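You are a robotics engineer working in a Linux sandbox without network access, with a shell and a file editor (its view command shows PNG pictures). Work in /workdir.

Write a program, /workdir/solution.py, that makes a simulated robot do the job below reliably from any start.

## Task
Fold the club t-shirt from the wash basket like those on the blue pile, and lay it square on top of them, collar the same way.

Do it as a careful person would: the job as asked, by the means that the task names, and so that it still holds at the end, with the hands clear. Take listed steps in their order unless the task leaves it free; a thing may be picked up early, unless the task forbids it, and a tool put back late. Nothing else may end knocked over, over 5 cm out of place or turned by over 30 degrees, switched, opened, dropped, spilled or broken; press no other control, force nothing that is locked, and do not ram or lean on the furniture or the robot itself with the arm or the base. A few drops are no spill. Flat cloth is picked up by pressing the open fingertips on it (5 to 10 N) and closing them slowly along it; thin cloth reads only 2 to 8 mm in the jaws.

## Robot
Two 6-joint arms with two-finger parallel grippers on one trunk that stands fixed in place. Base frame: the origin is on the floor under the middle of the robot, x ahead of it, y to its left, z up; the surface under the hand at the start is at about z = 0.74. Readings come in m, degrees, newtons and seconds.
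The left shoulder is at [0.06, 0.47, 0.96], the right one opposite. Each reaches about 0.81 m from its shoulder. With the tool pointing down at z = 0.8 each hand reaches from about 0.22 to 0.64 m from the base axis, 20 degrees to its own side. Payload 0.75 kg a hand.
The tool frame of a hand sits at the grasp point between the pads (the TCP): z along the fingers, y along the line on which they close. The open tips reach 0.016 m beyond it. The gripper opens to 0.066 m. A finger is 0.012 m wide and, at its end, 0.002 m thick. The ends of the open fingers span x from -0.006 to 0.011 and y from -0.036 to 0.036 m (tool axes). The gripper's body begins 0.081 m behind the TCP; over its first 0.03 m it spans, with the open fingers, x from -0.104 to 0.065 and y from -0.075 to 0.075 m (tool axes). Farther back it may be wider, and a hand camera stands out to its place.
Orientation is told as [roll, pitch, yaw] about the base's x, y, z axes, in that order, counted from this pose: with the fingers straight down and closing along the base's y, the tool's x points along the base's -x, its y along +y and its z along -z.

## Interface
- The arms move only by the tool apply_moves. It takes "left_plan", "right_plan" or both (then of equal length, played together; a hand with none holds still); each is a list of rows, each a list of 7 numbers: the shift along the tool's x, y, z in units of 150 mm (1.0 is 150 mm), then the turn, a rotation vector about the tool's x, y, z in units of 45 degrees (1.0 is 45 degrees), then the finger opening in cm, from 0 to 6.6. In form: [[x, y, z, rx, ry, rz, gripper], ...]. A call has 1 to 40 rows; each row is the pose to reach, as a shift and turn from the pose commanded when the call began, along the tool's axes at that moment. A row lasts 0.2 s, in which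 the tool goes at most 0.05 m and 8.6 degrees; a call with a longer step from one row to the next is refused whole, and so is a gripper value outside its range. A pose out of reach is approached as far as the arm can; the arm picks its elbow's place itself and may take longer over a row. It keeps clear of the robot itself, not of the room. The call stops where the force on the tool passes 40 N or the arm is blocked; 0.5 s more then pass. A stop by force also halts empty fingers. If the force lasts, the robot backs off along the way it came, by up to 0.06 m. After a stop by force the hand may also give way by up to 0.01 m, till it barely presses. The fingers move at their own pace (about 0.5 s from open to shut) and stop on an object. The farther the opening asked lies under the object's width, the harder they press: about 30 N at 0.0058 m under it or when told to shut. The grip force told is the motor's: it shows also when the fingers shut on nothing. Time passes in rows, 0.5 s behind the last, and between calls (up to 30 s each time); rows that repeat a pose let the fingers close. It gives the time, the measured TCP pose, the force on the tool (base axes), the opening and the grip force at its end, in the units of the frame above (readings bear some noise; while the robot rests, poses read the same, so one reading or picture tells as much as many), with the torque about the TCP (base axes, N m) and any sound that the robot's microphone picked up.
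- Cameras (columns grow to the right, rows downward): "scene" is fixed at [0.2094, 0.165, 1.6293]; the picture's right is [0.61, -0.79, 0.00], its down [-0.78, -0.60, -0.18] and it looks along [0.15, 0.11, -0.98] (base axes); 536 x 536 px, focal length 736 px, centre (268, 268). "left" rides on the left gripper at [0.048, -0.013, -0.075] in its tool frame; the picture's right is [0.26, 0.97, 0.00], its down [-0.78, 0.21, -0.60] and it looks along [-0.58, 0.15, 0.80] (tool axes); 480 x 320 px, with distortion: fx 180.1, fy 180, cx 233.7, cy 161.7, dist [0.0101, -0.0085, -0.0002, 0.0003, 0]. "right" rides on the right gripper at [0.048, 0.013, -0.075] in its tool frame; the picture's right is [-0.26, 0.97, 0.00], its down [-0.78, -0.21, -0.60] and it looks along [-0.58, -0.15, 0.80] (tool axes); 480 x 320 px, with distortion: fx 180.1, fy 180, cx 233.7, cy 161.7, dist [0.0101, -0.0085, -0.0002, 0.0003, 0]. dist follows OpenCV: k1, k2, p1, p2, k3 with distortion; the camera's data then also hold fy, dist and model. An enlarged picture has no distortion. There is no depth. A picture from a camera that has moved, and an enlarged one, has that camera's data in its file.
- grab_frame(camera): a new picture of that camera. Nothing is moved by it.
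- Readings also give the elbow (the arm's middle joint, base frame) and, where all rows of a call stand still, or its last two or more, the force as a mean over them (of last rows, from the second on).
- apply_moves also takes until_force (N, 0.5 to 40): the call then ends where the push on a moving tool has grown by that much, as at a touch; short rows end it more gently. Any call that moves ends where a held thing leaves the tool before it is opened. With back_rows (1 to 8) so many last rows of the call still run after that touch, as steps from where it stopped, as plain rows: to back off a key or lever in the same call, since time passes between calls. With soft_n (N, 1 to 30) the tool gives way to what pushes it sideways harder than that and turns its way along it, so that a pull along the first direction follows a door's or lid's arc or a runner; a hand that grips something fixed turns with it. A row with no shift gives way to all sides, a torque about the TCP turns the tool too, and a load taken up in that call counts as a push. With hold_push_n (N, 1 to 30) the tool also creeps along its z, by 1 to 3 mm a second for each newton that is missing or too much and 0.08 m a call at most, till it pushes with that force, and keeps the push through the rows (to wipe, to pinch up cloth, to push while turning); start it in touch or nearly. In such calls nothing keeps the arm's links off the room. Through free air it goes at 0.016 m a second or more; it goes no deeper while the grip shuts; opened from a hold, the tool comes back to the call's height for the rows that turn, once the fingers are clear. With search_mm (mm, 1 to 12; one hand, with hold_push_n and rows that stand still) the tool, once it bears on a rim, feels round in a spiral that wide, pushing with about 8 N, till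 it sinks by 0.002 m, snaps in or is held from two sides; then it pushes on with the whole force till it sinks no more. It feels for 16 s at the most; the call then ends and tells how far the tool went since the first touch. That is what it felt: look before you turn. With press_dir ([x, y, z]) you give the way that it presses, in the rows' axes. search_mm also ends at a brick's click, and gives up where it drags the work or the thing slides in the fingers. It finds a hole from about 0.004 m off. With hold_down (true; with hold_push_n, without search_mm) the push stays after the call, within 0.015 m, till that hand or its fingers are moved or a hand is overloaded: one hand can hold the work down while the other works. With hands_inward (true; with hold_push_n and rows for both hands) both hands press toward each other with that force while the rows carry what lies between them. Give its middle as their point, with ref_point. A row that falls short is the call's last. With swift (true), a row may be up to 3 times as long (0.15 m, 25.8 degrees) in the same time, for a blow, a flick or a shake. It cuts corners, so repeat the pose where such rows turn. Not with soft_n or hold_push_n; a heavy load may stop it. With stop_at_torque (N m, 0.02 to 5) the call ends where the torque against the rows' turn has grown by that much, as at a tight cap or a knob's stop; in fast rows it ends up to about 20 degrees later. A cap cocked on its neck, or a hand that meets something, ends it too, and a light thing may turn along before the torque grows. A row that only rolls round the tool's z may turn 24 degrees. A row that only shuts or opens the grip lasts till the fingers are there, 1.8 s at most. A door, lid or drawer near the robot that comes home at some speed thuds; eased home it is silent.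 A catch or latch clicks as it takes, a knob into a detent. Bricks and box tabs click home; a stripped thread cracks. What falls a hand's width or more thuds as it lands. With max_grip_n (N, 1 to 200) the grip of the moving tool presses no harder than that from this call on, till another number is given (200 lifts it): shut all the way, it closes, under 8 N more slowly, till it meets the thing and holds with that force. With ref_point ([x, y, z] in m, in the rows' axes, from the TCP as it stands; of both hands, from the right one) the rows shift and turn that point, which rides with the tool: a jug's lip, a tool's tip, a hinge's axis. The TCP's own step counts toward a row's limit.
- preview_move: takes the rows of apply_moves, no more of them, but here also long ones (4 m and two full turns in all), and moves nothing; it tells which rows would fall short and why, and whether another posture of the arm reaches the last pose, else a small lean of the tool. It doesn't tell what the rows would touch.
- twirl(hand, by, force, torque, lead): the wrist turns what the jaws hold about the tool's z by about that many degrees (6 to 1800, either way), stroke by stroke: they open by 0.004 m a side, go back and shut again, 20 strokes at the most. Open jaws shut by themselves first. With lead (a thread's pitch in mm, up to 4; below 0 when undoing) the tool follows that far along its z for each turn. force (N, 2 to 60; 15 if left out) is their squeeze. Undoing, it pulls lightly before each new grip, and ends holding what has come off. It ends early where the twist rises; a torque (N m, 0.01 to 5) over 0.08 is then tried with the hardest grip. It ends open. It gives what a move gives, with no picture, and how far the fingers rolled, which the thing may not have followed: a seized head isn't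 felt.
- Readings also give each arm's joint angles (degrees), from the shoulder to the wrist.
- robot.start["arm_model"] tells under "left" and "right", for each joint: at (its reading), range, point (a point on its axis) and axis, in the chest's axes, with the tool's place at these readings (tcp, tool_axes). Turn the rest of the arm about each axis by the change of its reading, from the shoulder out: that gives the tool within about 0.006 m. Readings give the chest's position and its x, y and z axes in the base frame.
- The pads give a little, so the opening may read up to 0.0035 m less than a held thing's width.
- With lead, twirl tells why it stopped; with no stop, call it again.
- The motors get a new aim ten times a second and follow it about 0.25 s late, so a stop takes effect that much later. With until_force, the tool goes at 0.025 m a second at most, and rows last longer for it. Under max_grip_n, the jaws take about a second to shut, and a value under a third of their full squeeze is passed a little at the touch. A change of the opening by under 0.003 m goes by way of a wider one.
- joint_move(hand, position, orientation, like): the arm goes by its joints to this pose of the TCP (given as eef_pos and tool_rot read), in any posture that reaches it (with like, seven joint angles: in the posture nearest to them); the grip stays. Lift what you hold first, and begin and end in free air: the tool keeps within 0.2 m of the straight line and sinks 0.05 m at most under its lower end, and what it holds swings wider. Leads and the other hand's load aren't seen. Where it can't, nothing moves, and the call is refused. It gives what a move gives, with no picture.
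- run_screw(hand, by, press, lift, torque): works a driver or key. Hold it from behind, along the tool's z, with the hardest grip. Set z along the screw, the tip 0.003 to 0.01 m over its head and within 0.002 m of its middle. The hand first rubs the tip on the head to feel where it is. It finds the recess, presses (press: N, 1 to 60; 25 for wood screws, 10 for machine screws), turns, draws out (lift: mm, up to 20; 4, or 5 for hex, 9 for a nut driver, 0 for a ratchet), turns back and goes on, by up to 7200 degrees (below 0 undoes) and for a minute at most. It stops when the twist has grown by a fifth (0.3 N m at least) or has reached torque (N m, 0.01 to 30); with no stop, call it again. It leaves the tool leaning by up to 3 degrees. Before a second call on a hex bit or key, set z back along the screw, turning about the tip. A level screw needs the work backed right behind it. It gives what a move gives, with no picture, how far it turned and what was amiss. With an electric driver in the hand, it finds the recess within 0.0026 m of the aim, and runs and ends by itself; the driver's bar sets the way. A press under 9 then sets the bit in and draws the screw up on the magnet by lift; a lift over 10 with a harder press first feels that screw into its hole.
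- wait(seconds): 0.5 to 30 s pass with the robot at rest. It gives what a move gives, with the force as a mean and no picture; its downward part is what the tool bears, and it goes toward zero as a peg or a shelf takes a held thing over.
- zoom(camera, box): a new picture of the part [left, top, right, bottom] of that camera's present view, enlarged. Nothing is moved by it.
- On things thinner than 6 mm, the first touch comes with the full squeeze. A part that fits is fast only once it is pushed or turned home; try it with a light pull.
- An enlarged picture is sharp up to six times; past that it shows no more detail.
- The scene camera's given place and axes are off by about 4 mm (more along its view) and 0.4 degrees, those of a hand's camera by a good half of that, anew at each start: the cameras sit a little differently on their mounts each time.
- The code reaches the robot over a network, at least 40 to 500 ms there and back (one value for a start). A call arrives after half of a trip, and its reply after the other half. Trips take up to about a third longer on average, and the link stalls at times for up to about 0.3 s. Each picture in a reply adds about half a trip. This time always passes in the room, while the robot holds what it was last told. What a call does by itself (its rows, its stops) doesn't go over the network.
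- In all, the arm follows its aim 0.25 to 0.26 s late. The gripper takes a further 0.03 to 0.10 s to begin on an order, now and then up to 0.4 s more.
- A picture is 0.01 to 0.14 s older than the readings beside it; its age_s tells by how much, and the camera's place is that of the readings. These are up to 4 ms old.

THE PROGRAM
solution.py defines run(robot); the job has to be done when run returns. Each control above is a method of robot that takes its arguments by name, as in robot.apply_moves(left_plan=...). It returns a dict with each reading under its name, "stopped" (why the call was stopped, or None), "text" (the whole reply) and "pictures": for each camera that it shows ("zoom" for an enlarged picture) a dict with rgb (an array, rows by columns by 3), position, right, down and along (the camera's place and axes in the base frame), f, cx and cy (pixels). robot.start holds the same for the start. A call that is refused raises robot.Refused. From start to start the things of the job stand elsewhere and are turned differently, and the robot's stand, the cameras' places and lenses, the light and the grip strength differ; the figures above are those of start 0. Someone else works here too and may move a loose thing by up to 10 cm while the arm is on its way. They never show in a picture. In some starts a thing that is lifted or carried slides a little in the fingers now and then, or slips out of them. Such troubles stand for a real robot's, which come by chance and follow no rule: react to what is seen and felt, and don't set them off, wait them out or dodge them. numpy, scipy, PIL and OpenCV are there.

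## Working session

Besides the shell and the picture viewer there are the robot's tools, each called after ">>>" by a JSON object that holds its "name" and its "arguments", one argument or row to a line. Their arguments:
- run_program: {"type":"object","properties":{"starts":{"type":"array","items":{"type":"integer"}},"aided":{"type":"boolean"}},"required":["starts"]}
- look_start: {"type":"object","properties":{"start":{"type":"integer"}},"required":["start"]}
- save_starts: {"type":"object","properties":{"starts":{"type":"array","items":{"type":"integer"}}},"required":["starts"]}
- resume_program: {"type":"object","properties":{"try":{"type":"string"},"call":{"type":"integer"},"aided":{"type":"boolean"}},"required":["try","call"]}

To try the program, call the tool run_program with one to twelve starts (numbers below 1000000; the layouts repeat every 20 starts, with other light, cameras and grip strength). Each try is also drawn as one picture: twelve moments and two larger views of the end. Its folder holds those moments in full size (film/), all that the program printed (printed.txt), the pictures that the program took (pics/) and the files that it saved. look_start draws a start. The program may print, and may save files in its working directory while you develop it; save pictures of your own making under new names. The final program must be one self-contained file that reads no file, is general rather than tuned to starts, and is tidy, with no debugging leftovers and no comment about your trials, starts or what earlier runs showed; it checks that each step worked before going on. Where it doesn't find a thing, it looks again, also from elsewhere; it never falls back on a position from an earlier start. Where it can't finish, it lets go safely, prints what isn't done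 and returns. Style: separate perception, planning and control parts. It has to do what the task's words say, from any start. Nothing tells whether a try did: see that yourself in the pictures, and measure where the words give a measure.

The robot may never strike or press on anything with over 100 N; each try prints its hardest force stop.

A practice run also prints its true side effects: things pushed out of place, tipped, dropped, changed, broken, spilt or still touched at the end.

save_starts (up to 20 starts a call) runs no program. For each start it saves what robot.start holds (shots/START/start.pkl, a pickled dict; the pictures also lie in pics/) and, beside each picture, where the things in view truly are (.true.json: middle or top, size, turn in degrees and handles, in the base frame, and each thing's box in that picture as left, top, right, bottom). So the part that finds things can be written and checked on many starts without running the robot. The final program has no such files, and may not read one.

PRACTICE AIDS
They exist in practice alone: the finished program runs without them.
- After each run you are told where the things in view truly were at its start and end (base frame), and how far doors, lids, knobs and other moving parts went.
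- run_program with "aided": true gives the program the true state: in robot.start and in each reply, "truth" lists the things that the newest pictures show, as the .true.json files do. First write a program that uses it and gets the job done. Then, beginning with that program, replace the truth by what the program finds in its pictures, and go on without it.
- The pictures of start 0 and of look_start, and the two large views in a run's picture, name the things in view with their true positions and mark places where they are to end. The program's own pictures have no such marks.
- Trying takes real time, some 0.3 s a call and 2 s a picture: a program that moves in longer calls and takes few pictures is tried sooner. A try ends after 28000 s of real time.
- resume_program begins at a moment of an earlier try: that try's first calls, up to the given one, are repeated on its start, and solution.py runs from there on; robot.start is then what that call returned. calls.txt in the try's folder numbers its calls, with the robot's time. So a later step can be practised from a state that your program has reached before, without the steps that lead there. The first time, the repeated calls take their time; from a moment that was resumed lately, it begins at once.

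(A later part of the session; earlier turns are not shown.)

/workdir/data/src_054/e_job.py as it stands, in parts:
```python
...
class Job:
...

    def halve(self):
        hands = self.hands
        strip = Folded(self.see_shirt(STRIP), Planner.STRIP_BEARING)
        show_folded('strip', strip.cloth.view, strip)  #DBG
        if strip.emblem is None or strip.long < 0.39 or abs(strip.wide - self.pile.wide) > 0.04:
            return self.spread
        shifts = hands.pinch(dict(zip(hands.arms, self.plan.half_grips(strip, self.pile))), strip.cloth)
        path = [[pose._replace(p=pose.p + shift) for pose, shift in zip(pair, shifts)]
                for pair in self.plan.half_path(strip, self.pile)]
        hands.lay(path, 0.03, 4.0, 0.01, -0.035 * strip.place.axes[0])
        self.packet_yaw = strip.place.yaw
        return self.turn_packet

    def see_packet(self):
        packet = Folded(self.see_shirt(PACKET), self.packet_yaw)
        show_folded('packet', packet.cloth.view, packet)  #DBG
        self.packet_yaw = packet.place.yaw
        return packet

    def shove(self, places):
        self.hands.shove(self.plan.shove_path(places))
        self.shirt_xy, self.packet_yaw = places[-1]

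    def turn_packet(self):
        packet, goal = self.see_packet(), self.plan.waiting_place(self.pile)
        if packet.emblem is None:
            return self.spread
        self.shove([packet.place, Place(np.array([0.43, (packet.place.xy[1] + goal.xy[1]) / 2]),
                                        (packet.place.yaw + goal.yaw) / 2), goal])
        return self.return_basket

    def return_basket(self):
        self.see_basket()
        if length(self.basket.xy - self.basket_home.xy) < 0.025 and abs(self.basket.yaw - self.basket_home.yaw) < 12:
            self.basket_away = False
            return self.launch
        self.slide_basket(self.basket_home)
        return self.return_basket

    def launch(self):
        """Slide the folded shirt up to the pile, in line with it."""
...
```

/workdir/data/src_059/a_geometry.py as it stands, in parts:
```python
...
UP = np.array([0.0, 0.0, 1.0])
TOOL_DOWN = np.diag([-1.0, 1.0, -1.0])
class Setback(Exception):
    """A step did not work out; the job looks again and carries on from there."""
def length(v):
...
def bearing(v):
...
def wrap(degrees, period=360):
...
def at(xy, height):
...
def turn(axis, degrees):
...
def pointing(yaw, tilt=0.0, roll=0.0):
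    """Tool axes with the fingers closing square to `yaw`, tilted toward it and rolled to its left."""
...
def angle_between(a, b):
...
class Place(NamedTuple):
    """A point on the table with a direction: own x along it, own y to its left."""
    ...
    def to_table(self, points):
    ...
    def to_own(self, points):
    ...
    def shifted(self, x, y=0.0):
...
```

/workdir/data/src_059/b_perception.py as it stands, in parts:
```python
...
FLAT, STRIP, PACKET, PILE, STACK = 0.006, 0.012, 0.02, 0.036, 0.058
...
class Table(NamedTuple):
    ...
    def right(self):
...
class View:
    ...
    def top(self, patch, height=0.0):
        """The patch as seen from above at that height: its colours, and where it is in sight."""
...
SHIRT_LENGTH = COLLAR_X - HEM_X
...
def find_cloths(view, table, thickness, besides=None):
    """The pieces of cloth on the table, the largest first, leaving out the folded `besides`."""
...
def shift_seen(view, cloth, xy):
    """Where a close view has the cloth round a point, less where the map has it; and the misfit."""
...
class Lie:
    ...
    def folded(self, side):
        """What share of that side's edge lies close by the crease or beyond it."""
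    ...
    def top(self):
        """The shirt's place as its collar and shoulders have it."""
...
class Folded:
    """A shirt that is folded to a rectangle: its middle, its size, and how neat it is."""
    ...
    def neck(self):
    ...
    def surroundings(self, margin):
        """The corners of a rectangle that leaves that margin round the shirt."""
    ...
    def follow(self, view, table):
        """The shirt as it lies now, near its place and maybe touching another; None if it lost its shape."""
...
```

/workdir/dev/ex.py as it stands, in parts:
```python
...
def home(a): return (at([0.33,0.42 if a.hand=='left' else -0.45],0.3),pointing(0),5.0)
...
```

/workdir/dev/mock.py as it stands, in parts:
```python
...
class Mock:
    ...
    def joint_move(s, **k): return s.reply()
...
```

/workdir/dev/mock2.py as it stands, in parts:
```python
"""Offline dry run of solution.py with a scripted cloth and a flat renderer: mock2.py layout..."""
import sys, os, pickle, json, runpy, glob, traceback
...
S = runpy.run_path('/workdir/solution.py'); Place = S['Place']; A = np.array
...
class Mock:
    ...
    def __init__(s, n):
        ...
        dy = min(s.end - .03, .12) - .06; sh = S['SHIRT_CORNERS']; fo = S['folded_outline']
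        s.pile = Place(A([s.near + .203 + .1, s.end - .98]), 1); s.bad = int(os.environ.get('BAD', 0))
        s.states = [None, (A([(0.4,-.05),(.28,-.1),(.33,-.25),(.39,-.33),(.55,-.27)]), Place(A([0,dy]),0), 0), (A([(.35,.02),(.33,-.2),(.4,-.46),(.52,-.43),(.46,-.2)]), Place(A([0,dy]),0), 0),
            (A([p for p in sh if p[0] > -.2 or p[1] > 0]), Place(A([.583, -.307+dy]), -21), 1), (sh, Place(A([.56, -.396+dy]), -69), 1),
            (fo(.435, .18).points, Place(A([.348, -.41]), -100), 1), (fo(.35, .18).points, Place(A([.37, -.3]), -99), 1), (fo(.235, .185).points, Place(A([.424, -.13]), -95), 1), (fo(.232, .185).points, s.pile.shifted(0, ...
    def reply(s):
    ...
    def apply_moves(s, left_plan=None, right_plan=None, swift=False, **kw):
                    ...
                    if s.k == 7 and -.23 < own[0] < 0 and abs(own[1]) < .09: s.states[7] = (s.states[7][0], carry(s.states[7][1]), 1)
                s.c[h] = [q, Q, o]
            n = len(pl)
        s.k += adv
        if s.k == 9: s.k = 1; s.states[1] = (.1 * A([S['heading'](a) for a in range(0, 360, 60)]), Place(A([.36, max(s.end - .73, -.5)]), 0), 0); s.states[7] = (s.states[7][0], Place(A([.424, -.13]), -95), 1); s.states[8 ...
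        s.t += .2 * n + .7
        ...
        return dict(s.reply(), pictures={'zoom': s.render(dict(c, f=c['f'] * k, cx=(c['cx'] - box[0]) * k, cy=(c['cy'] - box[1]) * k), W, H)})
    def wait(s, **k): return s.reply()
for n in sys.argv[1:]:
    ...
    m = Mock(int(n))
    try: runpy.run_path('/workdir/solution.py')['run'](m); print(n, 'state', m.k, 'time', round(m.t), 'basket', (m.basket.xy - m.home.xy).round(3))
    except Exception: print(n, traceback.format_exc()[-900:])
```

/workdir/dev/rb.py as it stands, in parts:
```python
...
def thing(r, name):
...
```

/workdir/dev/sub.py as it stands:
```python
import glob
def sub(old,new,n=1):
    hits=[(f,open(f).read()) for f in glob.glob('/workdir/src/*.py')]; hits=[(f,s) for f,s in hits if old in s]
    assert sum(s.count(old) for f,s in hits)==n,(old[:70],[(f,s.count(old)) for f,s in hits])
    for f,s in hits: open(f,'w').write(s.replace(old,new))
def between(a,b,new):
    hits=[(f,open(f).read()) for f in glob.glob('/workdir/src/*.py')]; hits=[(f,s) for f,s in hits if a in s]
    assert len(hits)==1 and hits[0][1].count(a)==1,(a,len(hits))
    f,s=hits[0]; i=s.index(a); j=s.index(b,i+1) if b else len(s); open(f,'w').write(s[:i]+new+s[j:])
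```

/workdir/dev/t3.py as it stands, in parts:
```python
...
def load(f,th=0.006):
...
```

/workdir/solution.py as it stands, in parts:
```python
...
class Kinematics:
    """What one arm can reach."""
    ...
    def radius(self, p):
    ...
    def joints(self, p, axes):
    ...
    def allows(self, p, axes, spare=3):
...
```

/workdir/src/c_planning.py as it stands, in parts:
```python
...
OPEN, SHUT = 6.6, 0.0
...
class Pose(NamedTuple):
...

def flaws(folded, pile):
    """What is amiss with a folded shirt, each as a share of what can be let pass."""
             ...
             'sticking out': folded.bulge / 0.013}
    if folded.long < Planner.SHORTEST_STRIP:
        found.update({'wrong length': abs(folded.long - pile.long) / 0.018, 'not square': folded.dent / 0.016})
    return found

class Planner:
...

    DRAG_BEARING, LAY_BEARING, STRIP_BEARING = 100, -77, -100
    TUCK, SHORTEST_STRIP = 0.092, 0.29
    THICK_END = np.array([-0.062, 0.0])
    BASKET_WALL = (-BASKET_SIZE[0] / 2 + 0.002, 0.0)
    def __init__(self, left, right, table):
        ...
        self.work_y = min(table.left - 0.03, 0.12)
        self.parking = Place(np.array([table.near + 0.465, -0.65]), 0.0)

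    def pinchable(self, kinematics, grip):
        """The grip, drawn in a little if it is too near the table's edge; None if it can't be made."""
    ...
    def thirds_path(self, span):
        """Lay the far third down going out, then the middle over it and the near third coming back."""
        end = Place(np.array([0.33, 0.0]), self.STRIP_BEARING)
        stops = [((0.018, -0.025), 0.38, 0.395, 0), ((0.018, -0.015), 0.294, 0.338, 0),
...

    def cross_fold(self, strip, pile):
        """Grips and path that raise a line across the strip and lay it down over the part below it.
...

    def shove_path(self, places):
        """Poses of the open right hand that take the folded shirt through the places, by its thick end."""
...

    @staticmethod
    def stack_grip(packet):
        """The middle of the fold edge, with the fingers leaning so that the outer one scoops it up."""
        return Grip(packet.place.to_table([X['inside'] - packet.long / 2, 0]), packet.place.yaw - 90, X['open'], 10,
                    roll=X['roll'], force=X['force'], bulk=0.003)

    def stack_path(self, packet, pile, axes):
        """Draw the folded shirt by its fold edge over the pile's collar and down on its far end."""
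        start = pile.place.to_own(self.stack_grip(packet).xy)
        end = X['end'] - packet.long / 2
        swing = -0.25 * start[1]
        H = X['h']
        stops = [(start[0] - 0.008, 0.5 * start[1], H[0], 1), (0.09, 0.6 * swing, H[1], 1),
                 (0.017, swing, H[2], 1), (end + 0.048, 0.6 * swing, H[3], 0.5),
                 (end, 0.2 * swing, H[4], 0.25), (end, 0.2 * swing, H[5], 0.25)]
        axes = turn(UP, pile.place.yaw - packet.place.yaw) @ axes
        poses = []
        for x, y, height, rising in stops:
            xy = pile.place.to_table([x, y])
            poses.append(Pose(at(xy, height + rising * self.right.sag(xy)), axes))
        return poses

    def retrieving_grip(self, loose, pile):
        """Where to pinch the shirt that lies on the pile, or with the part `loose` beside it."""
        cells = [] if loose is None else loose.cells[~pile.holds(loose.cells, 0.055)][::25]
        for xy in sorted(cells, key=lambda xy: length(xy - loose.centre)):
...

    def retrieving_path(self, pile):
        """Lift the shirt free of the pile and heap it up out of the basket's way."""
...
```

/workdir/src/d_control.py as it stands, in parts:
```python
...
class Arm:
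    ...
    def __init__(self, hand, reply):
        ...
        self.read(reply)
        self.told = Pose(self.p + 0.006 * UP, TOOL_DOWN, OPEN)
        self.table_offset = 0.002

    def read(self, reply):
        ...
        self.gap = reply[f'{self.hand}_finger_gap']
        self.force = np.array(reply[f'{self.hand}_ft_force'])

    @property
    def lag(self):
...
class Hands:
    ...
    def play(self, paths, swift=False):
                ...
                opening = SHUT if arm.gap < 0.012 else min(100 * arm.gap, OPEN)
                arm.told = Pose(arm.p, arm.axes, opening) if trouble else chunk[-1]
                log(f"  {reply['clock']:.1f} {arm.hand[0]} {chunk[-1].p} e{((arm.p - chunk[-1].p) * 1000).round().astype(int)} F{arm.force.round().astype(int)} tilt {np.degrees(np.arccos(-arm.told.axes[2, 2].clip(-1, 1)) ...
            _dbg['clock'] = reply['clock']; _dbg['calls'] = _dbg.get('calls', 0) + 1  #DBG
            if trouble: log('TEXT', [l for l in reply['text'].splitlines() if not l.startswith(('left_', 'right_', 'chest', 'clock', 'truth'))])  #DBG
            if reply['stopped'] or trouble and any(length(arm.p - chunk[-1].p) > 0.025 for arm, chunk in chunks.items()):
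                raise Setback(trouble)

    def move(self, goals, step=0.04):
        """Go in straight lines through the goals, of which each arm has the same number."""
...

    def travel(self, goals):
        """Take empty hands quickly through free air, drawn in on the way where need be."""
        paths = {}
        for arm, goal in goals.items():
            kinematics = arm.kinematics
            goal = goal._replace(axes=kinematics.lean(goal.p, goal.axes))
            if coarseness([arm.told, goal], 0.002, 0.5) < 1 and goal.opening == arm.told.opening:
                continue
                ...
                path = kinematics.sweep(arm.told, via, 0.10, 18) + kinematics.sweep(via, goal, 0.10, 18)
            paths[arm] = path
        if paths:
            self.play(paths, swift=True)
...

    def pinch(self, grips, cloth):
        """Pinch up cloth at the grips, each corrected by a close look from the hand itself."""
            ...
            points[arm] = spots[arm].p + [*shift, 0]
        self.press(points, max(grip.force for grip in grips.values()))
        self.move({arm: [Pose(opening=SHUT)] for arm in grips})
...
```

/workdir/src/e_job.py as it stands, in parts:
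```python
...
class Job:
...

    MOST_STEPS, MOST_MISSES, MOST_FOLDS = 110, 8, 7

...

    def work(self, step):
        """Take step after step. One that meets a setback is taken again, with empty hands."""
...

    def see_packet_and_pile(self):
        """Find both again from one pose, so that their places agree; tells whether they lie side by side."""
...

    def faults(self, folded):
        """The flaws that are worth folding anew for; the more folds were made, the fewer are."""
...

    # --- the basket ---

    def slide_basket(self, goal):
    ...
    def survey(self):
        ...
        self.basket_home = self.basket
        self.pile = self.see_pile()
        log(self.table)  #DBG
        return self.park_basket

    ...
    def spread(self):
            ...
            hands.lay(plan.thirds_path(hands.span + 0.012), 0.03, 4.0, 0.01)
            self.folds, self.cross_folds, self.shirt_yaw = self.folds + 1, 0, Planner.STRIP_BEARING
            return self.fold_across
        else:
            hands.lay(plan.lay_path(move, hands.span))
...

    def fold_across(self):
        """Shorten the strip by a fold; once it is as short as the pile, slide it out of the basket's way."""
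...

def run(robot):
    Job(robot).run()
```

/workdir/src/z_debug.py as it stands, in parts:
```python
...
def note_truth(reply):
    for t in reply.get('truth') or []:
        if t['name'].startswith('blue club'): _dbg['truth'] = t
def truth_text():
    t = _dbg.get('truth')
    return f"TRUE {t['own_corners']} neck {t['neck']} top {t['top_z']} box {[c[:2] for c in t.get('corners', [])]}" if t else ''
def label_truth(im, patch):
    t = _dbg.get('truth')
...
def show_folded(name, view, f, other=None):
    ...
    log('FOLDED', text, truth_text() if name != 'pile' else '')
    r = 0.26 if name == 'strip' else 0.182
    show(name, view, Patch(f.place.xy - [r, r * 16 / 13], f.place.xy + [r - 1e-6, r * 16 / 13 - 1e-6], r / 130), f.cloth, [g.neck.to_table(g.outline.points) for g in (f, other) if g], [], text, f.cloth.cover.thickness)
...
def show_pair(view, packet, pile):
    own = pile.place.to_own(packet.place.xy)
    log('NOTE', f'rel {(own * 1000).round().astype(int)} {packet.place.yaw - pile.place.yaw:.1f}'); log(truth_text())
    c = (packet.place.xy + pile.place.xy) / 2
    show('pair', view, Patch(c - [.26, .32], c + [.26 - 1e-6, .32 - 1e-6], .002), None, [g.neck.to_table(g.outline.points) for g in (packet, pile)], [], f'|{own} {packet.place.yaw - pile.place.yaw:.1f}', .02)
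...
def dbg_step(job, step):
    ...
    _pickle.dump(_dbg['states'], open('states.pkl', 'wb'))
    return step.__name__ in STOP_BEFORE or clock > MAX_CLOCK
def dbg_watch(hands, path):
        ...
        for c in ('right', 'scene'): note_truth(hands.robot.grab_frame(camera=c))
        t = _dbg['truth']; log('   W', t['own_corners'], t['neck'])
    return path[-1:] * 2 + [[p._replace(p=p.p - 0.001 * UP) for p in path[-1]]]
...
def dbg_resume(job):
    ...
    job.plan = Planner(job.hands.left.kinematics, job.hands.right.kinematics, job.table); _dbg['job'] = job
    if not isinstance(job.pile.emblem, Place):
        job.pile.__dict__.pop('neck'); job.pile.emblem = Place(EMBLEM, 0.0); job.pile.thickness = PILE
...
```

```bash
cd /workdir && cp -r src data/src_061 && cd dev && cat > /tmp/e.py <<'EOF'
from sub import *
# ---------------- planning
between("    DRAG_BEARING, LAY_BEARING, STRIP_BEARING = 100", "    THICK_END", """    DRAG_BEARING, LAY_BEARING, STRIP_BEARING = 100, -77, -103
    SHORTEST_STRIP, LONGEST_PUSH = 0.31, 0.24
""")
sub("""-0.65]), 0.0)
""", """-0.65]), 0.0)
        self.meeting = Place(np.array([max(table.near + 0.135, 0.35), -0.05]), 0.0)
""")
sub("Place(np.array([0.33, 0.0]), self.STRIP_BEARING)", "Place(np.array([0.35, 0.04]), self.STRIP_BEARING)")
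between("    if folded.long < Planner.SHORTEST_STRIP:\n        found.update", "    return found", """    if folded.long > Planner.SHORTEST_STRIP:
        found['wrong length'] = abs(folded.long - SHIRT_LENGTH) / 0.035
    else:
        long = pile.long + (X['extra'] if folded.thickness == PACKET else 0.004)
        found.update({'wrong length': abs(folded.long - long) / 0.018, 'not square': folded.dent / 0.016})
""")
between("    def cross_fold(self", "    def shove_path", '''    def half_fold(self, strip, pile):
        """Grips and path that raise the middle of the strip and draw it over the hem half, which doubles under it.

        The lift is low, since the sides come open where they hang.
        """
        line, half = strip.neck.shifted(0.007 - X['extra'] - pile.long), strip.wide / 2 - 0.019
        stops = X['stops']

        def pose(kinematics, y, tilt, x, height, rising):
            xy = line.to_table([x, y])
            return Pose(at(xy, height + rising * kinematics.sag(xy)), pointing(line.yaw + 90, tilt))

        grips = [Grip(line.to_table([0, y]), line.yaw + 90, 5.0, 60, tilt) for y, tilt in ((-half, 25), (half, -20))]
        return grips, [(pose(self.left, -half, 35, *stop), pose(self.right, half, -20, *stop)) for stop in stops]

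    def staging_route(self, packet, pile):
        """The places through which the folded shirt is slid to where it waits for the pile."""
        start, goal = packet.place, self.meeting.shifted((pile.long + packet.long) / 2 + 0.05)
        turning = np.array([0.47, -0.08])
        return [start, Place(turning, (start.yaw + goal.yaw) / 2), Place(turning + [0.05, 0], goal.yaw), goal]

    def lining_route(self, packet, pile, slack):
        """The places through which the folded shirt is slid in line with the pile; none if it is there."""
        goal = pile.place.shifted((pile.long + packet.long) / 2 + 0.04)
        ahead, aside = np.abs(goal.to_own(packet.place.xy))
        grips = map(self.pinchable, (self.left, self.right), self.stack_grips(packet))
        if max(ahead / 0.03, aside / 0.025, abs(packet.place.yaw - goal.yaw) / 6) < slack and all(grips):
            return []
        return [packet.place, goal]

    def push_route(self, start, goal, slack):
        """The places through which the pile is pushed next on its way to the goal; none if it is there.

        It only goes sideways, so it is steered by its yaw, and backed off if it ends up beside the goal.
        """
        ahead, aside = goal.to_own(start.xy)
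        if abs(aside) < 0.02 * slack and abs(ahead) < 0.025 * slack and abs(start.yaw - goal.yaw) < 8 * slack:
            return []
        if abs(aside) < 0.02 * slack:
            travel = 0.16 * np.sign(-0.3 - goal.xy[1])
        else:
            travel = -aside / np.ceil(abs(aside) / self.LONGEST_PUSH)
        course = np.clip(np.degrees(1.3 * ahead / travel), -14, 14)
        count = int(abs(travel) / 0.055) + 2
        route = [start]
        for yaw in [goal.yaw + course] * (count - 1) + [goal.yaw]:
            last = route[-1]
            yaw = last.yaw + np.clip(yaw - last.yaw, -9, 9)
            route.append(Place(Place(last.xy, (last.yaw + yaw) / 2).to_table([0, travel / count]), yaw))
        return route

    def push_path(self, route, wide, veer):
        """Poses of the open right hand at the side of the pile, from just before it to just clear of it."""
        way = np.sign(route[-1].xy[1] - route[0].xy[1])
        poses = []
        for place in [route[0].shifted(0, -0.022 * way), *route, route[-1].shifted(0, -0.02 * way)]:
            xy = place.to_table([0.004, -way * (wide / 2 + 0.012)])
            axes = self.right.level(at(xy, 0.02), place.yaw + 90 * way - veer)
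            poses.append(Pose(at(xy, tip_drop(axes, OPEN) + 0.009), axes, OPEN))
        return poses

''')
between("    @staticmethod\n    def stack_grip", "    def retrieving_grip", '''    @staticmethod
    def stack_grips(packet):
        """The two corners of the fold edge."""
        x, y = X['inside'] - packet.long / 2, packet.wide / 2 - X['side']
        return [Grip(packet.place.to_table([x, side * y]), packet.place.yaw - X['yaw'] * side, X['open'], 30, 28,
                     force=X['force'], bulk=0.002) for side in (1, -1)]

    def stack_path(self, packet, pile, axes):
        """Draw the folded shirt by those corners over the pile's collar and down on its other end."""
        grips = self.stack_grips(packet)
        start = pile.place.to_own((grips[0].xy + grips[1].xy) / 2)
        half = length(grips[0].xy - grips[1].xy) / 2 + 0.003
        end = X['end'] - pile.long / 2
        H = X['h']
        stops = [(start[0] - 0.012, 0.5 * start[1], H[0], 1), (0.09, 0, H[1], 1), (0.02, 0, H[2], 1),
                 (end + 0.045, 0, H[3], 0.6), (end, 0, H[4], 0.3), (end, 0, H[5], 0.25)]
        swing = turn(UP, pile.place.yaw - packet.place.yaw)

        def pose(kinematics, side, held, x, y, height, rising):
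            xy = pile.place.to_table([x, y + side * half])
            return Pose(at(xy, height + rising * kinematics.sag(xy)), swing @ held)

        return [(pose(self.left, 1, axes[0], *stop), pose(self.right, -1, axes[1], *stop)) for stop in stops]

''')
between("    def retrieving_path", None, '''    def retrieving_path(self):
        """Lift the shirt free of the pile and heap it up out of the pile's way."""
        return [Pose(p, self.right.lean(p, pointing(self.right.azimuth(p))))
                for p in (at((0.5, -0.12), 0.5), at((0.65, -0.16), 0.5), at((0.65, -0.16), 0.3), at((0.62, -0.18), 0.05))]
''')
# ---------------- control
sub("""        self.told = Pose(self.p + 0.006 * UP, TOOL_DOWN, OPEN)
""", """        self.told = Pose(self.p + 0.006 * UP, TOOL_DOWN, OPEN)
        self.told_is_guess = True
""")
sub("""        self.force = np.array(reply[f'{self.hand}_ft_force'])
""", """        self.force = np.array(reply[f'{self.hand}_ft_force'])
        self.joints = list(reply[f'{self.hand}_joint angles'])
""")
sub("""                arm.told = Pose(arm.p, arm.axes, opening) if trouble else chunk[-1]
""", """                arm.told = Pose(arm.p, arm.axes, opening) if trouble else chunk[-1]
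                arm.told_is_guess |= bool(trouble)
""")
between("            if reply['stopped'] or trouble and any(", "    def move(self", '''            arrived = all(length(arm.p - path[-1].p) < 0.025 for arm, path in chunks.items())
            if trouble and not (arrived and (swift or not reply['stopped'])):
                raise Setback(trouble)

    def anchor(self, arm):
        """Rows count from the pose last commanded. Where that is not known, command the present one."""
        angles = Rotation.from_matrix(arm.axes @ TOOL_DOWN).as_euler('xyz', degrees=True)
        here = Pose(arm.p + 0.01 * UP, arm.axes, arm.told.opening)
        try:
            reply = self.robot.joint_move(hand=arm.hand, position=here.p.tolist(), orientation=angles.tolist(),
                                          like=arm.joints)
        except self.robot.Refused as refusal:
            log('ANCHOR refused', refusal)  #DBG
            return
        arm.read(reply)
        log('ANCHOR', arm.hand, reply['clock'], reply['stopped'], ((arm.p - here.p) * 1000).round(), angle_between(arm.axes, here.axes))  #DBG
        arm.told, arm.told_is_guess = here, bool(reply['stopped'])

''')
between("    def travel(self", "            kinematics = arm.kinematics", '''    def travel(self, goals):
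        """Take empty hands quickly through free air, one a little after the other, drawn in where need be."""
        paths = {}
        for arm, goal in sorted(goals.items(), key=lambda item: item[0].hand):
            if arm.told_is_guess:
                self.anchor(arm)
''')
sub("""            paths[arm] = path
""", """            paths[arm] = [arm.told] * 4 * len(paths) + path
""")
between("    def pinch(self", "        self.press(points, max(", '''    def correction(self, arm, cloth, xy):
        """How far from a point of the map the hovering hand's own camera finds the cloth."""
        shift, misfit = shift_seen(self.view(arm.hand), cloth, xy)
        log('shift', arm.hand, shift, round(float(misfit), 3))  #DBG
        if misfit > 0.2:
            raise Setback('the cloth is not where it was seen')
        return np.append(shift, 0)

    def pinch(self, grips, cloth):
        """Pinch up cloth at the grips, each corrected by a close look; gives the corrections."""
        spots = {}
        for arm, grip in grips.items():
            axes = arm.kinematics.grip_axes(grip)
            spots[arm] = Pose(at(grip.xy, grip.height + tip_drop(axes, grip.opening)), axes, grip.opening)
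        self.hover(spots, 0.035 + cloth.cover.thickness)
        points = {arm: spots[arm].p + self.correction(arm, cloth, grip.xy) for arm, grip in grips.items()}
''')
open('/workdir/src/d_control.py','a').write('''
    def push(self, path, cloth):
        """Set the open right hand down beside the cloth, at the head of the path, and run it just over the table."""
        arm = self.right
        self.hover({arm: path[0]}, 0.035 + cloth.cover.thickness)
        shift, free = self.correction(arm, cloth, path[1].p[:2]), arm.force[2]

        def aim(pose, above=0.0):
            return pose._replace(p=pose.p + shift + (above - np.clip(arm.lag[2], -0.03, 0.004)) * UP)

        self.move({arm: [aim(path[0], arm.p[2] - path[0].p[2]), aim(path[0], 0.024)]}, 0.02)
        if arm.force[2] - free > 7:
            raise Setback('the fingers came down on something')
        for pose in path:
            self.move({arm: [aim(pose)]}, 0.025)
        self.move({arm: [arm.raised(0.14)]})
''')
# ---------------- job
between("    MOST_STEPS, MOST_MISSES", "    def work(self", '''    MOST_STEPS, MOST_MISSES, MOST_FOLDS = 150, 8, 7

    def __init__(self, robot):
        self.hands = Hands(robot)
        self.table = self.plan = self.pile = self.pile_home = self.basket = self.basket_home = None
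        self.shirt_xy = self.packet = self.top = None
        self.basket_away = self.pile_away = self.drawn_out = self.carried = False
        self.misses = self.smoothings = self.folds = self.shoves = self.pushes = 0
        self.veer = {1: 0.0, -1: 0.0}
        self.corrections = []
        self.undone = 'the shirt is not folded on the pile'

    def run(self):
        if self.work(dbg_resume(self) or self.survey) or True: return log('END', _dbg.get('clock'), self.undone)  #DBG
        self.work(self.survey)
        self.packet = None
        if self.pile_away:
            self.work(self.return_pile)
        if self.basket_away:
            self.work(self.return_basket)
        if self.undone:
            print(f'Not done: {self.undone}.')
        if self.basket_away:
            print('Not done: the basket is not back in its place.')

''')
between("    def see_packet_and_pile", "    def faults(self", '''    def follow(self, *things):
        """Find folded things again, all from one pose so that their places agree; None if one is lost."""
        for view in self.views(np.mean([thing.place.xy for thing in things], axis=0)):
            found = [thing.follow(self.enlarged(view, thing.surroundings(0.06)), self.table) for thing in things]
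            if all(found):
                show_pair(found[0].cloth.view, found[0], found[-1])  #DBG
                return found
        return None

''')
sub("""    # --- the basket ---
""", '''    # --- moving things about ---

    def shove(self, places):
        """Slide the folded shirt through the places."""
        arm, path = self.hands.right, self.plan.shove_path(places)
        self.hands.bear_on(path[0])
        try:
            self.hands.shove(path)
        finally:
            turned = wrap(bearing(arm.axes[:2, 1]) - bearing(path[0].axes[:2, 1]))
            self.packet.place = Place(arm.p[:2], places[0].yaw + turned).shifted(*-Planner.THICK_END)

    def push_pile(self, goal):
        """Push the pile, with what lies on it, to the goal, learning on the way how the hand makes it veer."""
        route = way = None
        for count in range(16):
            self.top, = self.follow(self.top) or [self.see_pile(self.top.thickness)]
            self.pile.place = place = self.top.place
            if route and length(route[-1].xy - route[0].xy) > 0.1:
                self.veer[way] = np.clip(self.veer[way] + 0.7 * (place.yaw - route[-1].yaw), -7, 7)
                log('NOTE', f'push err {((place.xy - route[-1].xy) * 1000).round().astype(int)} {place.yaw - route[-1].yaw:.1f}')  #DBG
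            route = self.plan.push_route(place, goal, 0.7 + 0.06 * count)
            if not route:
                return
            way, self.pile_away = np.sign(route[-1].xy[1] - place.xy[1]), True
            self.hands.push(self.plan.push_path(route, self.top.wide, self.veer[way]), self.top.cloth)
            self.pile.place = self.top.place = route[-1]
        raise Setback('the pile does not go where it is pushed')
''')
sub("""        self.pile = self.see_pile()
        log(self.table)""", """        self.pile = self.see_pile()
        self.pile_home = self.pile.place
        log(self.table)""")
sub("""            self.folds, self.cross_folds, self.shirt_yaw = self.folds + 1, 0, Planner.STRIP_BEARING
            return self.fold_across
""", """            self.folds += 1
            return self.halve
""")
between("    def fold_across(self", "\n\ndef run(robot)", '''    def halve(self):
        """Fold the strip in half."""
        hands = self.hands
        strip = Folded(self.see_shirt(STRIP), Planner.STRIP_BEARING)
        show_folded('strip', strip.cloth.view, strip)  #DBG
        if strip.long < Planner.SHORTEST_STRIP:
            return self.stage
        if self.faults(strip):
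            return self.spread
        grips, path = self.plan.half_fold(strip, self.pile)
        if RESUME and strip.place.xy[1] < -0.2: grips, path = dbg_predrag(self, strip)  #DBG
        shifts = hands.pinch(dict(zip(hands.arms, grips)), strip.cloth)
        hands.lay(shifted(path, shifts), 0.03, 4.0, 0.01, X['onward'] * strip.place.axes[0])
        if RESUME and strip.place.xy[1] < -0.2: return self.halve  #DBG
        return self.stage

    def stage(self):
        """Turn the folded shirt's collar the pile's way and slide it to where both hands reach its fold."""
        self.packet = Folded(self.see_shirt(PACKET), self.packet.place.yaw if self.packet else Planner.STRIP_BEARING)
        show_folded('packet', self.packet.cloth.view, self.packet)  #DBG
        if self.faults(self.packet) or self.packet.long > Planner.SHORTEST_STRIP:
            self.packet = None
            return self.spread
        route = self.plan.staging_route(self.packet, self.pile)
        if length(route[0].xy - route[-1].xy) > 0.06:
            self.shove(route)
            return self.stage
        self.pile = self.top = self.see_pile()
        self.pile_home, self.shoves = self.pile_home if self.pushes else self.pile.place, 0
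        return self.fetch_pile

    def fetch_pile(self):
        """Bring the pile within reach of both hands."""
        self.pushes += 1
        self.push_pile(self.plan.meeting)
        return self.stack

    def stack(self):
        """Line the folded shirt up with the pile's collar, then draw it onto the pile."""
        hands, plan = self.hands, self.plan
        packet, pile = self.follow(self.packet, self.pile) or (None, None)
        if packet is None or length(packet.place.xy - pile.place.xy) < pile.long - 0.02:
            return self.inspect if self.carried else self.start_over
        self.packet, self.pile = packet, pile
        route = plan.lining_route(packet, pile, 0.7 + 0.3 * (self.shoves + self.misses))
        if route:
            self.shove(route)
            self.shoves += 1
            return self.stack
        shifts = hands.pinch(dict(zip(hands.arms, plan.stack_grips(packet))), packet.cloth)
        path = shifted(plan.stack_path(packet, pile, [arm.told.axes for arm in hands.arms]), shifts)
        self.carried = True
        if RESUME: path = dbg_watch(hands, path)  #DBG
        hands.lay(path, 0.03, 4.0, 0.01, X['brush'] * pile.place.axes[0])
        return self.inspect

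    def inspect(self):
        """Check that the shirt lies neatly on the pile."""
        astray = find_cloths(self.look(self.pile.place.xy), self.table, STACK, self.pile)
        if not astray:
            self.top = self.see_pile(STACK)
        faults = ['beside the pile'] if astray else self.faults(self.top)
        if faults and self.folds < self.MOST_FOLDS:
            return self.start_over
        self.undone = faults and 'the shirt does not lie neatly on the pile (' + ', '.join(faults) + ')'
        return self.return_pile if self.pile_away else self.return_basket

    def return_pile(self):
        self.push_pile(self.pile_home)
        self.pile_away = False
        return self.inspect if self.carried else self.spread

    def return_basket(self):
        self.see_basket()
        if length(self.basket.xy - self.basket_home.xy) < 0.025 and abs(self.basket.yaw - self.basket_home.yaw) < 12:
            self.basket_away = False
            return None
        self.slide_basket(self.basket_home)
        return self.return_basket

    def start_over(self):
        """Take the shirt away from the pile, to spread and fold it anew."""
        hands, arm = self.hands, self.hands.right
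        view = self.look(self.pile.place.xy)
        loose = find_cloths(view, self.table, PILE, self.pile)
        if not loose and not self.carried:
            raise Setback('the shirt is not in sight')
        grip = self.plan.retrieving_grip(loose[0] if loose else None, self.pile)
        for cloth in find_cloths(view, self.table, PILE)[:1]:
            hands.pinch({arm: grip}, cloth)
            hands.drag(arm, self.plan.retrieving_path())
        self.packet, self.top, self.drawn_out, self.carried = None, self.pile, None, False
        return self.return_pile
''')
sub('''def flaws(folded, pile):''', '''def shifted(path, shifts):
    """A path for both hands, with each hand's poses shifted."""
    return [[pose._replace(p=pose.p + shift) for pose, shift in zip(pair, shifts)] for pair in path]


def flaws(folded, pile):''')
# ---------------- debug
between("    if not isinstance(job.pile.emblem, Place):", None, """    job.pile_home = job.pile_home or job.pile.place
    for a in job.hands.arms: a.told_is_guess = 'top' not in st
    return getattr(job, {'fold_across': 'halve'}.get(name, name))
def dbg_predrag(job, strip):
    keep = dict(X); X.update(extra=0.17, stops=[(0, .03, .5), (-.02, .03, .5), (-.045, .03, .5)])
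    try: return job.plan.half_fold(strip, job.pile)
    finally: X.update(keep)
""")
sub("""        if t['name'].startswith('blue club'): _dbg['truth'] = t
""", """        if t['name'].startswith('blue club'): _dbg['truth'] = t
        else: _dbg.setdefault('others', {})[t['name']] = t
""")
sub("""    log('NOTE', f'rel {(own * 1000).round().astype(int)} {packet.place.yaw - pile.place.yaw:.1f}'); log(truth_text())
""", """    if packet is not pile: log('NOTE', f'rel {(own * 1000).round().astype(int)} {packet.place.yaw - pile.place.yaw:.1f}')
    if packet is not pile or pile.thickness == STACK: log(truth_text())
    log('PILE seen', pile.place.xy, round(pile.place.yaw, 1), pile_text())
""")
sub("def label_truth", """def pile_text():
    return ' '.join(f"{t.get('centre')} {t.get('yaw')}" for n, t in _dbg.get('others', {}).items() if 'shirt' in n or 'pile' in n)
def label_truth""")
sub("    r = 0.26 if name == 'strip'", "    if name in ('pile', 'top'): log('PILE', pile_text())\n    r = 0.26 if name == 'strip'")
sub("t = _dbg['truth']; log('   W', t['own_corners'], t['neck'])", "t = _dbg['truth']; log('   W', t['own_corners'], t['neck'], pile_text())")
EOF
PYTHONPATH=. python3 /tmp/e.py
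cat > X.txt <<'EOF'
extra=.02, onward=-.03, stops=[(0,.07,1),(-.015,.115,1),(-.065,.11,.8),(-.115,.085,.5),(-.15,.055,.3),(-.165,.04,.3)],
inside=.024, side=.022, yaw=70, open=4.0, force=7.0, end=.012, h=(.10,.125,.125,.11,.085,.072), brush=-.012
EOF
python3 - <<'EOF'
import json,glob
f=glob.glob('/workdir/runs/057_start223/pics/*right.true.json')
print(len(f), glob.glob('/workdir/runs/057_start223/*')[:8])
import pickle
for g in glob.glob('/workdir/shots/0/pics/*.true.json'):
    print([ (t['name']) for t in json.load(open(g))['things']])
EOF
grep -rh "pile" /workdir/runs/0[0-4]*/printed.txt | head -5 | cut -c1-400
```

```text
0 ['/workdir/runs/057_start223/d027_pair.pkl', '/workdir/runs/057_start223/log.txt', '/workdir/runs/057_start223/film', '/workdir/runs/057_start223/d009_close.png', '/workdir/runs/057_start223/d007_close.png', '/workdir/runs/057_start223/calls.txt', '/workdir/runs/057_start223/d013_close.png', '/workdir/runs/057_start223/d027_pair.png']
['blue club t-shirt', 'wash basket']
['blue club t-shirt', 'wash basket']
['blue club t-shirt', 'wash basket']
survey: the pile is not in sight
survey: the pile is not in sight
survey: the pile is not in sight
survey: the pile is not in sight
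survey: the pile is not in sight
```

```bash
cd /workdir && grep -rhoE "'name': '[^']*'" runs/00*/ --include=*.txt | sort | uniq -c; grep -rhE "pile|folded" runs/00*/printed.txt | head -3 | cut -c1-900
```

```text
      7 'name': 'blue club t-shirt'
      4 'name': 'folded blue t-shirt'
      5 'name': 'wash basket'
grab 0.7918827533721924 taken [{'name': 'blue club t-shirt', 'centre': [0.428, 0.219, 0.776], 'corners': [[0.378, 0.129, 0.761], [0.523, 0.181, 0.785], [0.419, 0.321, 0.757], [0.32, 0.261, 0.747]], 'top_z': 0.845, 'own_corners': [[0.397, 0.19, 0.746], [0.416, 0.246, 0.745], [0.411, 0.309, 0.745], [0.458, 0.166, 0.745]], 'lies_open': 0.19, 'neck': [0.451, 0.279, 0.769]}, {'name': 'wash basket', 'centre': [0.419, 0.222, 0.77], 'size': [0.25, 0.23, 0.06], 'yaw': -99.0, 'tilt': 0, 'foot_top_z': [0.74, 0.8]}, {'name': 'folded blue t-shirt', 'centre': [0.433, -0.588, 0.771], 'size': [0.189, 0.229, 0.021], 'yaw': -89.0, 'tilt': 0, 'foot_top_z': [0.761, 0.782]}, {'name': 'folded blue t-shirt', 'centre': [0.431, -0.585, 0.75], 'size': [0.189, 0.229, 0.021], 'yaw': -91.0, 'tilt': 0, 'foot_top_z': [0.738, 0.762]}]
grab 0.927527666091919 taken [{'name': 'blue club t-shirt', 'centre': [0.428, 0.219, 0.776], 'corners': [[0.378, 0.129, 0.761], [0.523, 0.181, 0.785], [0.419, 0.321, 0.757], [0.32, 0.261, 0.747]], 'top_z': 0.845, 'own_corners': [[0.397, 0.19, 0.746], [0.416, 0.246, 0.745], [0.411, 0.309, 0.745], [0.458, 0.166, 0.745]], 'lies_open': 0.19, 'neck': [0.451, 0.279, 0.769]}, {'name': 'folded blue t-shirt', 'centre': [0.433, -0.588, 0.771], 'size': [0.189, 0.229, 0.021], 'yaw': -89.0, 'tilt': 0, 'foot_top_z': [0.761, 0.782]}, {'name': 'folded blue t-shirt', 'centre': [0.431, -0.585, 0.75], 'size': [0.189, 0.229, 0.021], 'yaw': -91.0, 'tilt': 0, 'foot_top_z': [0.738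, 0.762]}, {'name': 'wash basket', 'centre': [0.419, 0.222, 0.77], 'size': [0.25, 0.23, 0.06], 'yaw': -99.0, 'tilt': 0, 'foot_top_z': [0.74, 0.8]}]
```

```bash
cd /workdir/dev && cat > /tmp/e.py <<'EOF'
from sub import *
sub("""        else: _dbg.setdefault('others', {})[t['name']] = t
""", """    _dbg['others'] = [t for t in reply.get('truth') or [] if t['name'].startswith('folded')] or _dbg.get('others', [])
""")
between("    return ' '.join(f\"{t.get('centre')}", "def label_truth", """    return ' '.join(f"{t['centre']} {t['yaw'] + 90:.0f}" for t in _dbg.get('others', []))
""")
between("        self.packet = None\n        if self.pile_away:", "        if self.undone:", """        self.work(self.tidy_up)
""")
sub("""        if self.basket_away:
            print('Not done: the basket is not back in its place.')
""", """        for name, away in (('pile', self.pile_away), ('basket', self.basket_away)):
            if away:
                print(f'Not done: the {name} is not back in its place.')
""")
between("        return self.return_pile if self.pile_away else self.return_basket", "    def start_over", '''        return self.return_pile if self.pile_away else None

    def return_pile(self):
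        self.push_pile(self.pile_home)
        self.pile_away = False
        return self.inspect if self.carried else self.spread

    def tidy_up(self):
        """Bring the pile and the basket back to their places."""
        if self.pile_away and self.misses < self.MOST_MISSES / 2:
            self.return_pile()
        return self.return_basket if self.basket_away else None

    def return_basket(self):
        self.see_basket()
        if length(self.basket.xy - self.basket_home.xy) < 0.025 and abs(self.basket.yaw - self.basket_home.yaw) < 12:
            self.basket_away = False
            return None
        self.slide_basket(self.basket_home)
        return self.return_basket

''')
sub("        if self.work(dbg_resume(self) or self.survey) or True: return log('END', _dbg.get('clock'), self.undone)  #DBG",
    "        if self.work(dbg_resume(self) or self.survey) or self.work(self.tidy_up) or True: return log('END', _dbg.get('clock'), self.undone)  #DBG")
sub("    return step.__name__ in STOP_BEFORE or clock > MAX_CLOCK", "    _dbg['stop'] = _dbg.get('stop') or step.__name__ in STOP_BEFORE or clock > MAX_CLOCK and step.__name__ in ('spread', 'start_over')\n    return _dbg['stop']")
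s=open('mock2.py').read()
s=s.replace("(fo(.435, .18).points, Place(A([.348, -.41]), -100), 1), (fo(.35, .18).points, Place(A([.37, -.3]), -99), 1), (fo(.235, .185).points, Place(A([.424, -.13]), -95), 1)","(fo(.435, .18).points, Place(A([.335, -.375]), -102), 1), None, (fo(.245, .185).points, Place(A([.37, -.2]), -100), 1)")
s=s.replace("        s.k += adv\n","        s.k += adv; s.k += s.k == 6\n")
s=s.replace("""                s.c[h] = [q, Q, o]
""","""                    own = s.pile.shifted(-.1015).to_own(q[:2]); yaw = S['wrap'](np.degrees(np.arctan2(Q[1, 1], Q[0, 1])) + s.veer, 180)
                    if abs(own[0]) < .06 and .04 < abs(own[1]) < .1005:
                        c = s.pile.shifted(-.1015); c = Place(c.xy, yaw); own = c.to_own(q[:2]); s.pile = c.shifted(.1015, own[1] - .1005 * np.sign(own[1])); s.slip = max(s.slip, abs(own[0]))
                        s.states[8] = (s.states[8][0], s.pile.shifted(0, .04 * s.bad), 1)
                s.c[h] = [q, Q, o]
""")
s=s.replace("s.bad = int(","s.veer = float(os.environ.get('VEER', -5)); s.slip = 0; s.pile0 = s.pile; s.bad = int(")
s=s.replace("Place(A([.36, max(s.end - .73, -.5)]), 0), 0); s.states[7] = (s.states[7][0], Place(A([.424, -.13]), -95), 1);","Place(A([.64, -.18]), 0), 0); s.bad = 0; s.states[7] = (s.states[7][0], Place(A([.37, -.2]), -100), 1);")
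s=s.replace("    def wait(s","""    def joint_move(s, hand, position, orientation, like):
        s.c[hand][:2] = A(position), Rot.from_euler('xyz', orientation, degrees=True).as_matrix() @ TOOL_DOWN; return s.reply()
    def wait(s""")
s=s.replace("(m.basket.xy - m.home.xy).round(3))","(m.basket.xy - m.home.xy).round(3), 'pile', (m.pile.xy - m.pile0.xy).round(3), round(m.pile.yaw), 'slip', round(m.slip, 3))")
open('mock2.py','w').write(s)
EOF
PYTHONPATH=. python3 /tmp/e.py; cd ..; python3 dev/build.py clock=900 && time python3 -W ignore dev/mock2.py 12 0 && grep -E "STEP|NOTE|SETB|PILE seen" /tmp/mock12/log.txt | cut -c1-100
```

```text
1956 lines
fetch_pile: [ 0.44 -1.04  0.76] is out of reach
fetch_pile: [ 0.44 -1.04  0.76] is out of reach
fetch_pile: [ 0.44 -1.04  0.76] is out of reach
fetch_pile: [ 0.44 -1.04  0.76] is out of reach
fetch_pile: [ 0.44 -1.04  0.76] is out of reach
fetch_pile: [ 0.44 -1.04  0.76] is out of reach
fetch_pile: [ 0.44 -1.04  0.76] is out of reach
fetch_pile: [ 0.44 -1.04  0.76] is out of reach
fetch_pile: [ 0.44 -1.04  0.76] is out of reach
12 state 7 time 184 basket [0.005 0.   ] pile [0. 0.] 1 slip 0
return_pile: the fingers came down on something
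return_pile: the fingers came down on something
return_pile: the fingers came down on something
return_pile: the fingers came down on something
return_pile: the fingers came down on something
return_pile: the fingers came down on something
return_pile: the fingers came down on something
return_pile: the fingers came down on something
return_pile: the fingers came down on something
tidy_up: the fingers came down on something
tidy_up: the fingers came down on something
tidy_up: the fingers came down on something
tidy_up: the fingers came down on something
0 state 8 time 427 basket [-0.002  0.001] pile [-0.066  0.525] 0 slip 0.011
STEP survey at 0
STEP park_basket at 4.6
STEP park_basket at 18.3
STEP spread at 22.200000000000003
STEP spread at 38.00000000000001
STEP spread at 58.600000000000016
STEP spread at 79.00000000000001
STEP spread at 102.0
STEP halve at 126.59999999999998
NOTE fine
STEP stage at 144.8
NOTE fine
STEP stage at 160.60000000000002
NOTE fine
STEP fetch_pile at 165.4
PILE seen [ 0.432 -0.907] 0.9 
SETBACK [ 0.44 -1.04  0.76] is out of reach
STEP fetch_pile at 166.3
PILE seen [ 0.432 -0.907] 0.9 
SETBACK [ 0.44 -1.04  0.76] is out of reach
STEP fetch_pile at 166.3
PILE seen [ 0.432 -0.907] 0.9 
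SETBACK [ 0.44 -1.04  0.76] is out of reach
STEP fetch_pile at 166.3
PILE seen [ 0.432 -0.907] 0.9 
SETBACK [ 0.44 -1.04  0.76] is out of reach
STEP fetch_pile at 166.3
PILE seen [ 0.432 -0.907] 0.9 
SETBACK [ 0.44 -1.04  0.76] is out of reach
STEP fetch_pile at 166.3
PILE seen [ 0.432 -0.907] 0.9 
SETBACK [ 0.44 -1.04  0.76] is out of reach
STEP fetch_pile at 166.3
PILE seen [ 0.432 -0.907] 0.9 
SETBACK [ 0.44 -1.04  0.76] is out of reach
STEP fetch_pile at 166.3
PILE seen [ 0.432 -0.907] 0.9 
SETBACK [ 0.44 -1.04  0.76] is out of reach
STEP fetch_pile at 166.3
PILE seen [ 0.432 -0.907] 0.9 
SETBACK [ 0.44 -1.04  0.76] is out of reach
STEP tidy_up at 166.3
PILE seen [ 0.432 -0.907] 0.9 
STEP return_basket at 166.3
STEP return_basket at 180.7
real	0m23.275s
user	0m23.140s
sys	0m1.121s
```

```bash
cd /workdir && cat > /tmp/k.py <<'EOF'
import runpy, numpy as np
S=runpy.run_path('/workdir/solution.py'); globals().update(S)
k=Kinematics('right')
for x in (.40,.42,.44):
  for y in (-.99,-1.01,-1.03,-1.05):
    out=[]
    for roll in (0,-8,-14):
        p=at((x,y),.025)
        ts=[t for t in range(0,-70,-2) if k.allows(p,pointing(90,t,roll),4)]
        out.append((ts[0], k.joints(p,pointing(90,ts[0],roll)).round().astype(int).tolist()) if ts else None)
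    print(x,y,round(k.radius(p),3),out)
EOF
python3 /tmp/k.py; python3 -c "
import pickle; s=pickle.load(open('/workdir/shots/0/start.pkl','rb')); print([j['range'] for j in s['arm_model']['right']['joints']] if 'joints' in s['arm_model']['right'] else s['arm_model']['right'])"
```

```text
0.4 -0.99 0.621 [(-12, [-55, 65, 40, -8, 66, -142]), (-6, [-58, 65, 39, 4, 67, -149]), (-2, [-60, 66, 37, 12, 68, -154])]
0.4 -1.01 0.638 [(-18, [-55, 65, 40, -12, 61, -140]), (-12, [-58, 65, 39, 0, 62, -147]), (-8, [-60, 66, 38, 9, 63, -153])]
0.4 -1.03 0.655 [(-24, [-55, 66, 40, -17, 56, -137]), (-18, [-58, 66, 39, -4, 56, -145]), (-16, [-60, 64, 42, 4, 53, -150])]
0.4 -1.05 0.672 [(-32, [-54, 66, 42, -25, 48, -132]), (-26, [-57, 65, 42, -10, 47, -140]), (-22, [-60, 65, 41, 0, 47, -147])]
0.42 -0.99 0.632 [(-16, [-52, 65, 39, -11, 63, -138]), (-10, [-56, 65, 39, 1, 63, -145]), (-6, [-58, 65, 39, 10, 64, -151])]
0.42 -1.01 0.649 [(-24, [-52, 64, 43, -18, 55, -134]), (-16, [-56, 66, 39, -3, 58, -143]), (-12, [-58, 66, 39, 6, 58, -149])]
0.42 -1.03 0.666 [(-30, [-52, 66, 42, -24, 50, -130]), (-24, [-55, 65, 42, -10, 49, -139]), (-20, [-57, 65, 42, 1, 49, -145])]
0.42 -1.05 0.683 [(-40, [-51, 66, 45, -37, 42, -119]), (-32, [-55, 65, 44, -18, 42, -132]), (-28, [-57, 65, 44, -7, 40, -139])]
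0.44 -0.99 0.644 [(-22, [-50, 65, 41, -17, 58, -133]), (-14, [-53, 66, 38, -2, 60, -141]), (-10, [-56, 65, 39, 7, 60, -147])]
0.44 -1.01 0.66 [(-30, [-49, 65, 44, -25, 51, -127]), (-22, [-53, 65, 42, -9, 52, -137]), (-18, [-55, 64, 43, 1, 51, -143])]
0.44 -1.03 0.677 [(-38, [-49, 66, 45, -35, 45, -119]), (-30, [-52, 65, 43, -18, 44, -130]), (-24, [-55, 66, 41, -4, 46, -140])]
0.44 -1.05 0.693 [None, (-40, [-52, 66, 46, -33, 36, -117]), (-34, [-54, 65, 45, -17, 35, -129])]
{'at': [63.5, 36.0, 0.0, 39.42, 0.1, 106.07, 62.99], 'range': [[-175.0, 175.0], [-104.0, 70.0], [0.0, 0.0], [2.0, 178.0], [-175.0, 175.0], [-105.0, 126.0], [-175.0, 175.0]], 'point': [[0.06, -0.47, -0.0481], [0.06, -0.47, 0.0], [0.06, -0.47, 0.0], [0.1602, -0.2691, 0.2077], [0.2465, -0.0959, 0.2581], [0.2897, -0.0092, 0.2833], [0.2883, -0.0116, 0.1786]], 'axis': [[0.0, 0.0, 1.0], [-0.895, 0.4461, 0.0], [0.0, 0.0, 0.0], [-0.895, 0.4461, 0.0], [0.4318, 0.8661, 0.2519], [-0.8952, 0.4457, 0.0017], [-0.0131, -0.0225, -0.9997]], 'slides': [False, False, False, False, False, False, False], 'tcp': [0.2871, -0.0137, 0.0836], 'tool_axes': [[-0.9999, -0.0085, 0.0125], [-0.0087, 0.9997, -0.0223], [-0.0123, -0.0225, -0.9997]]}
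```

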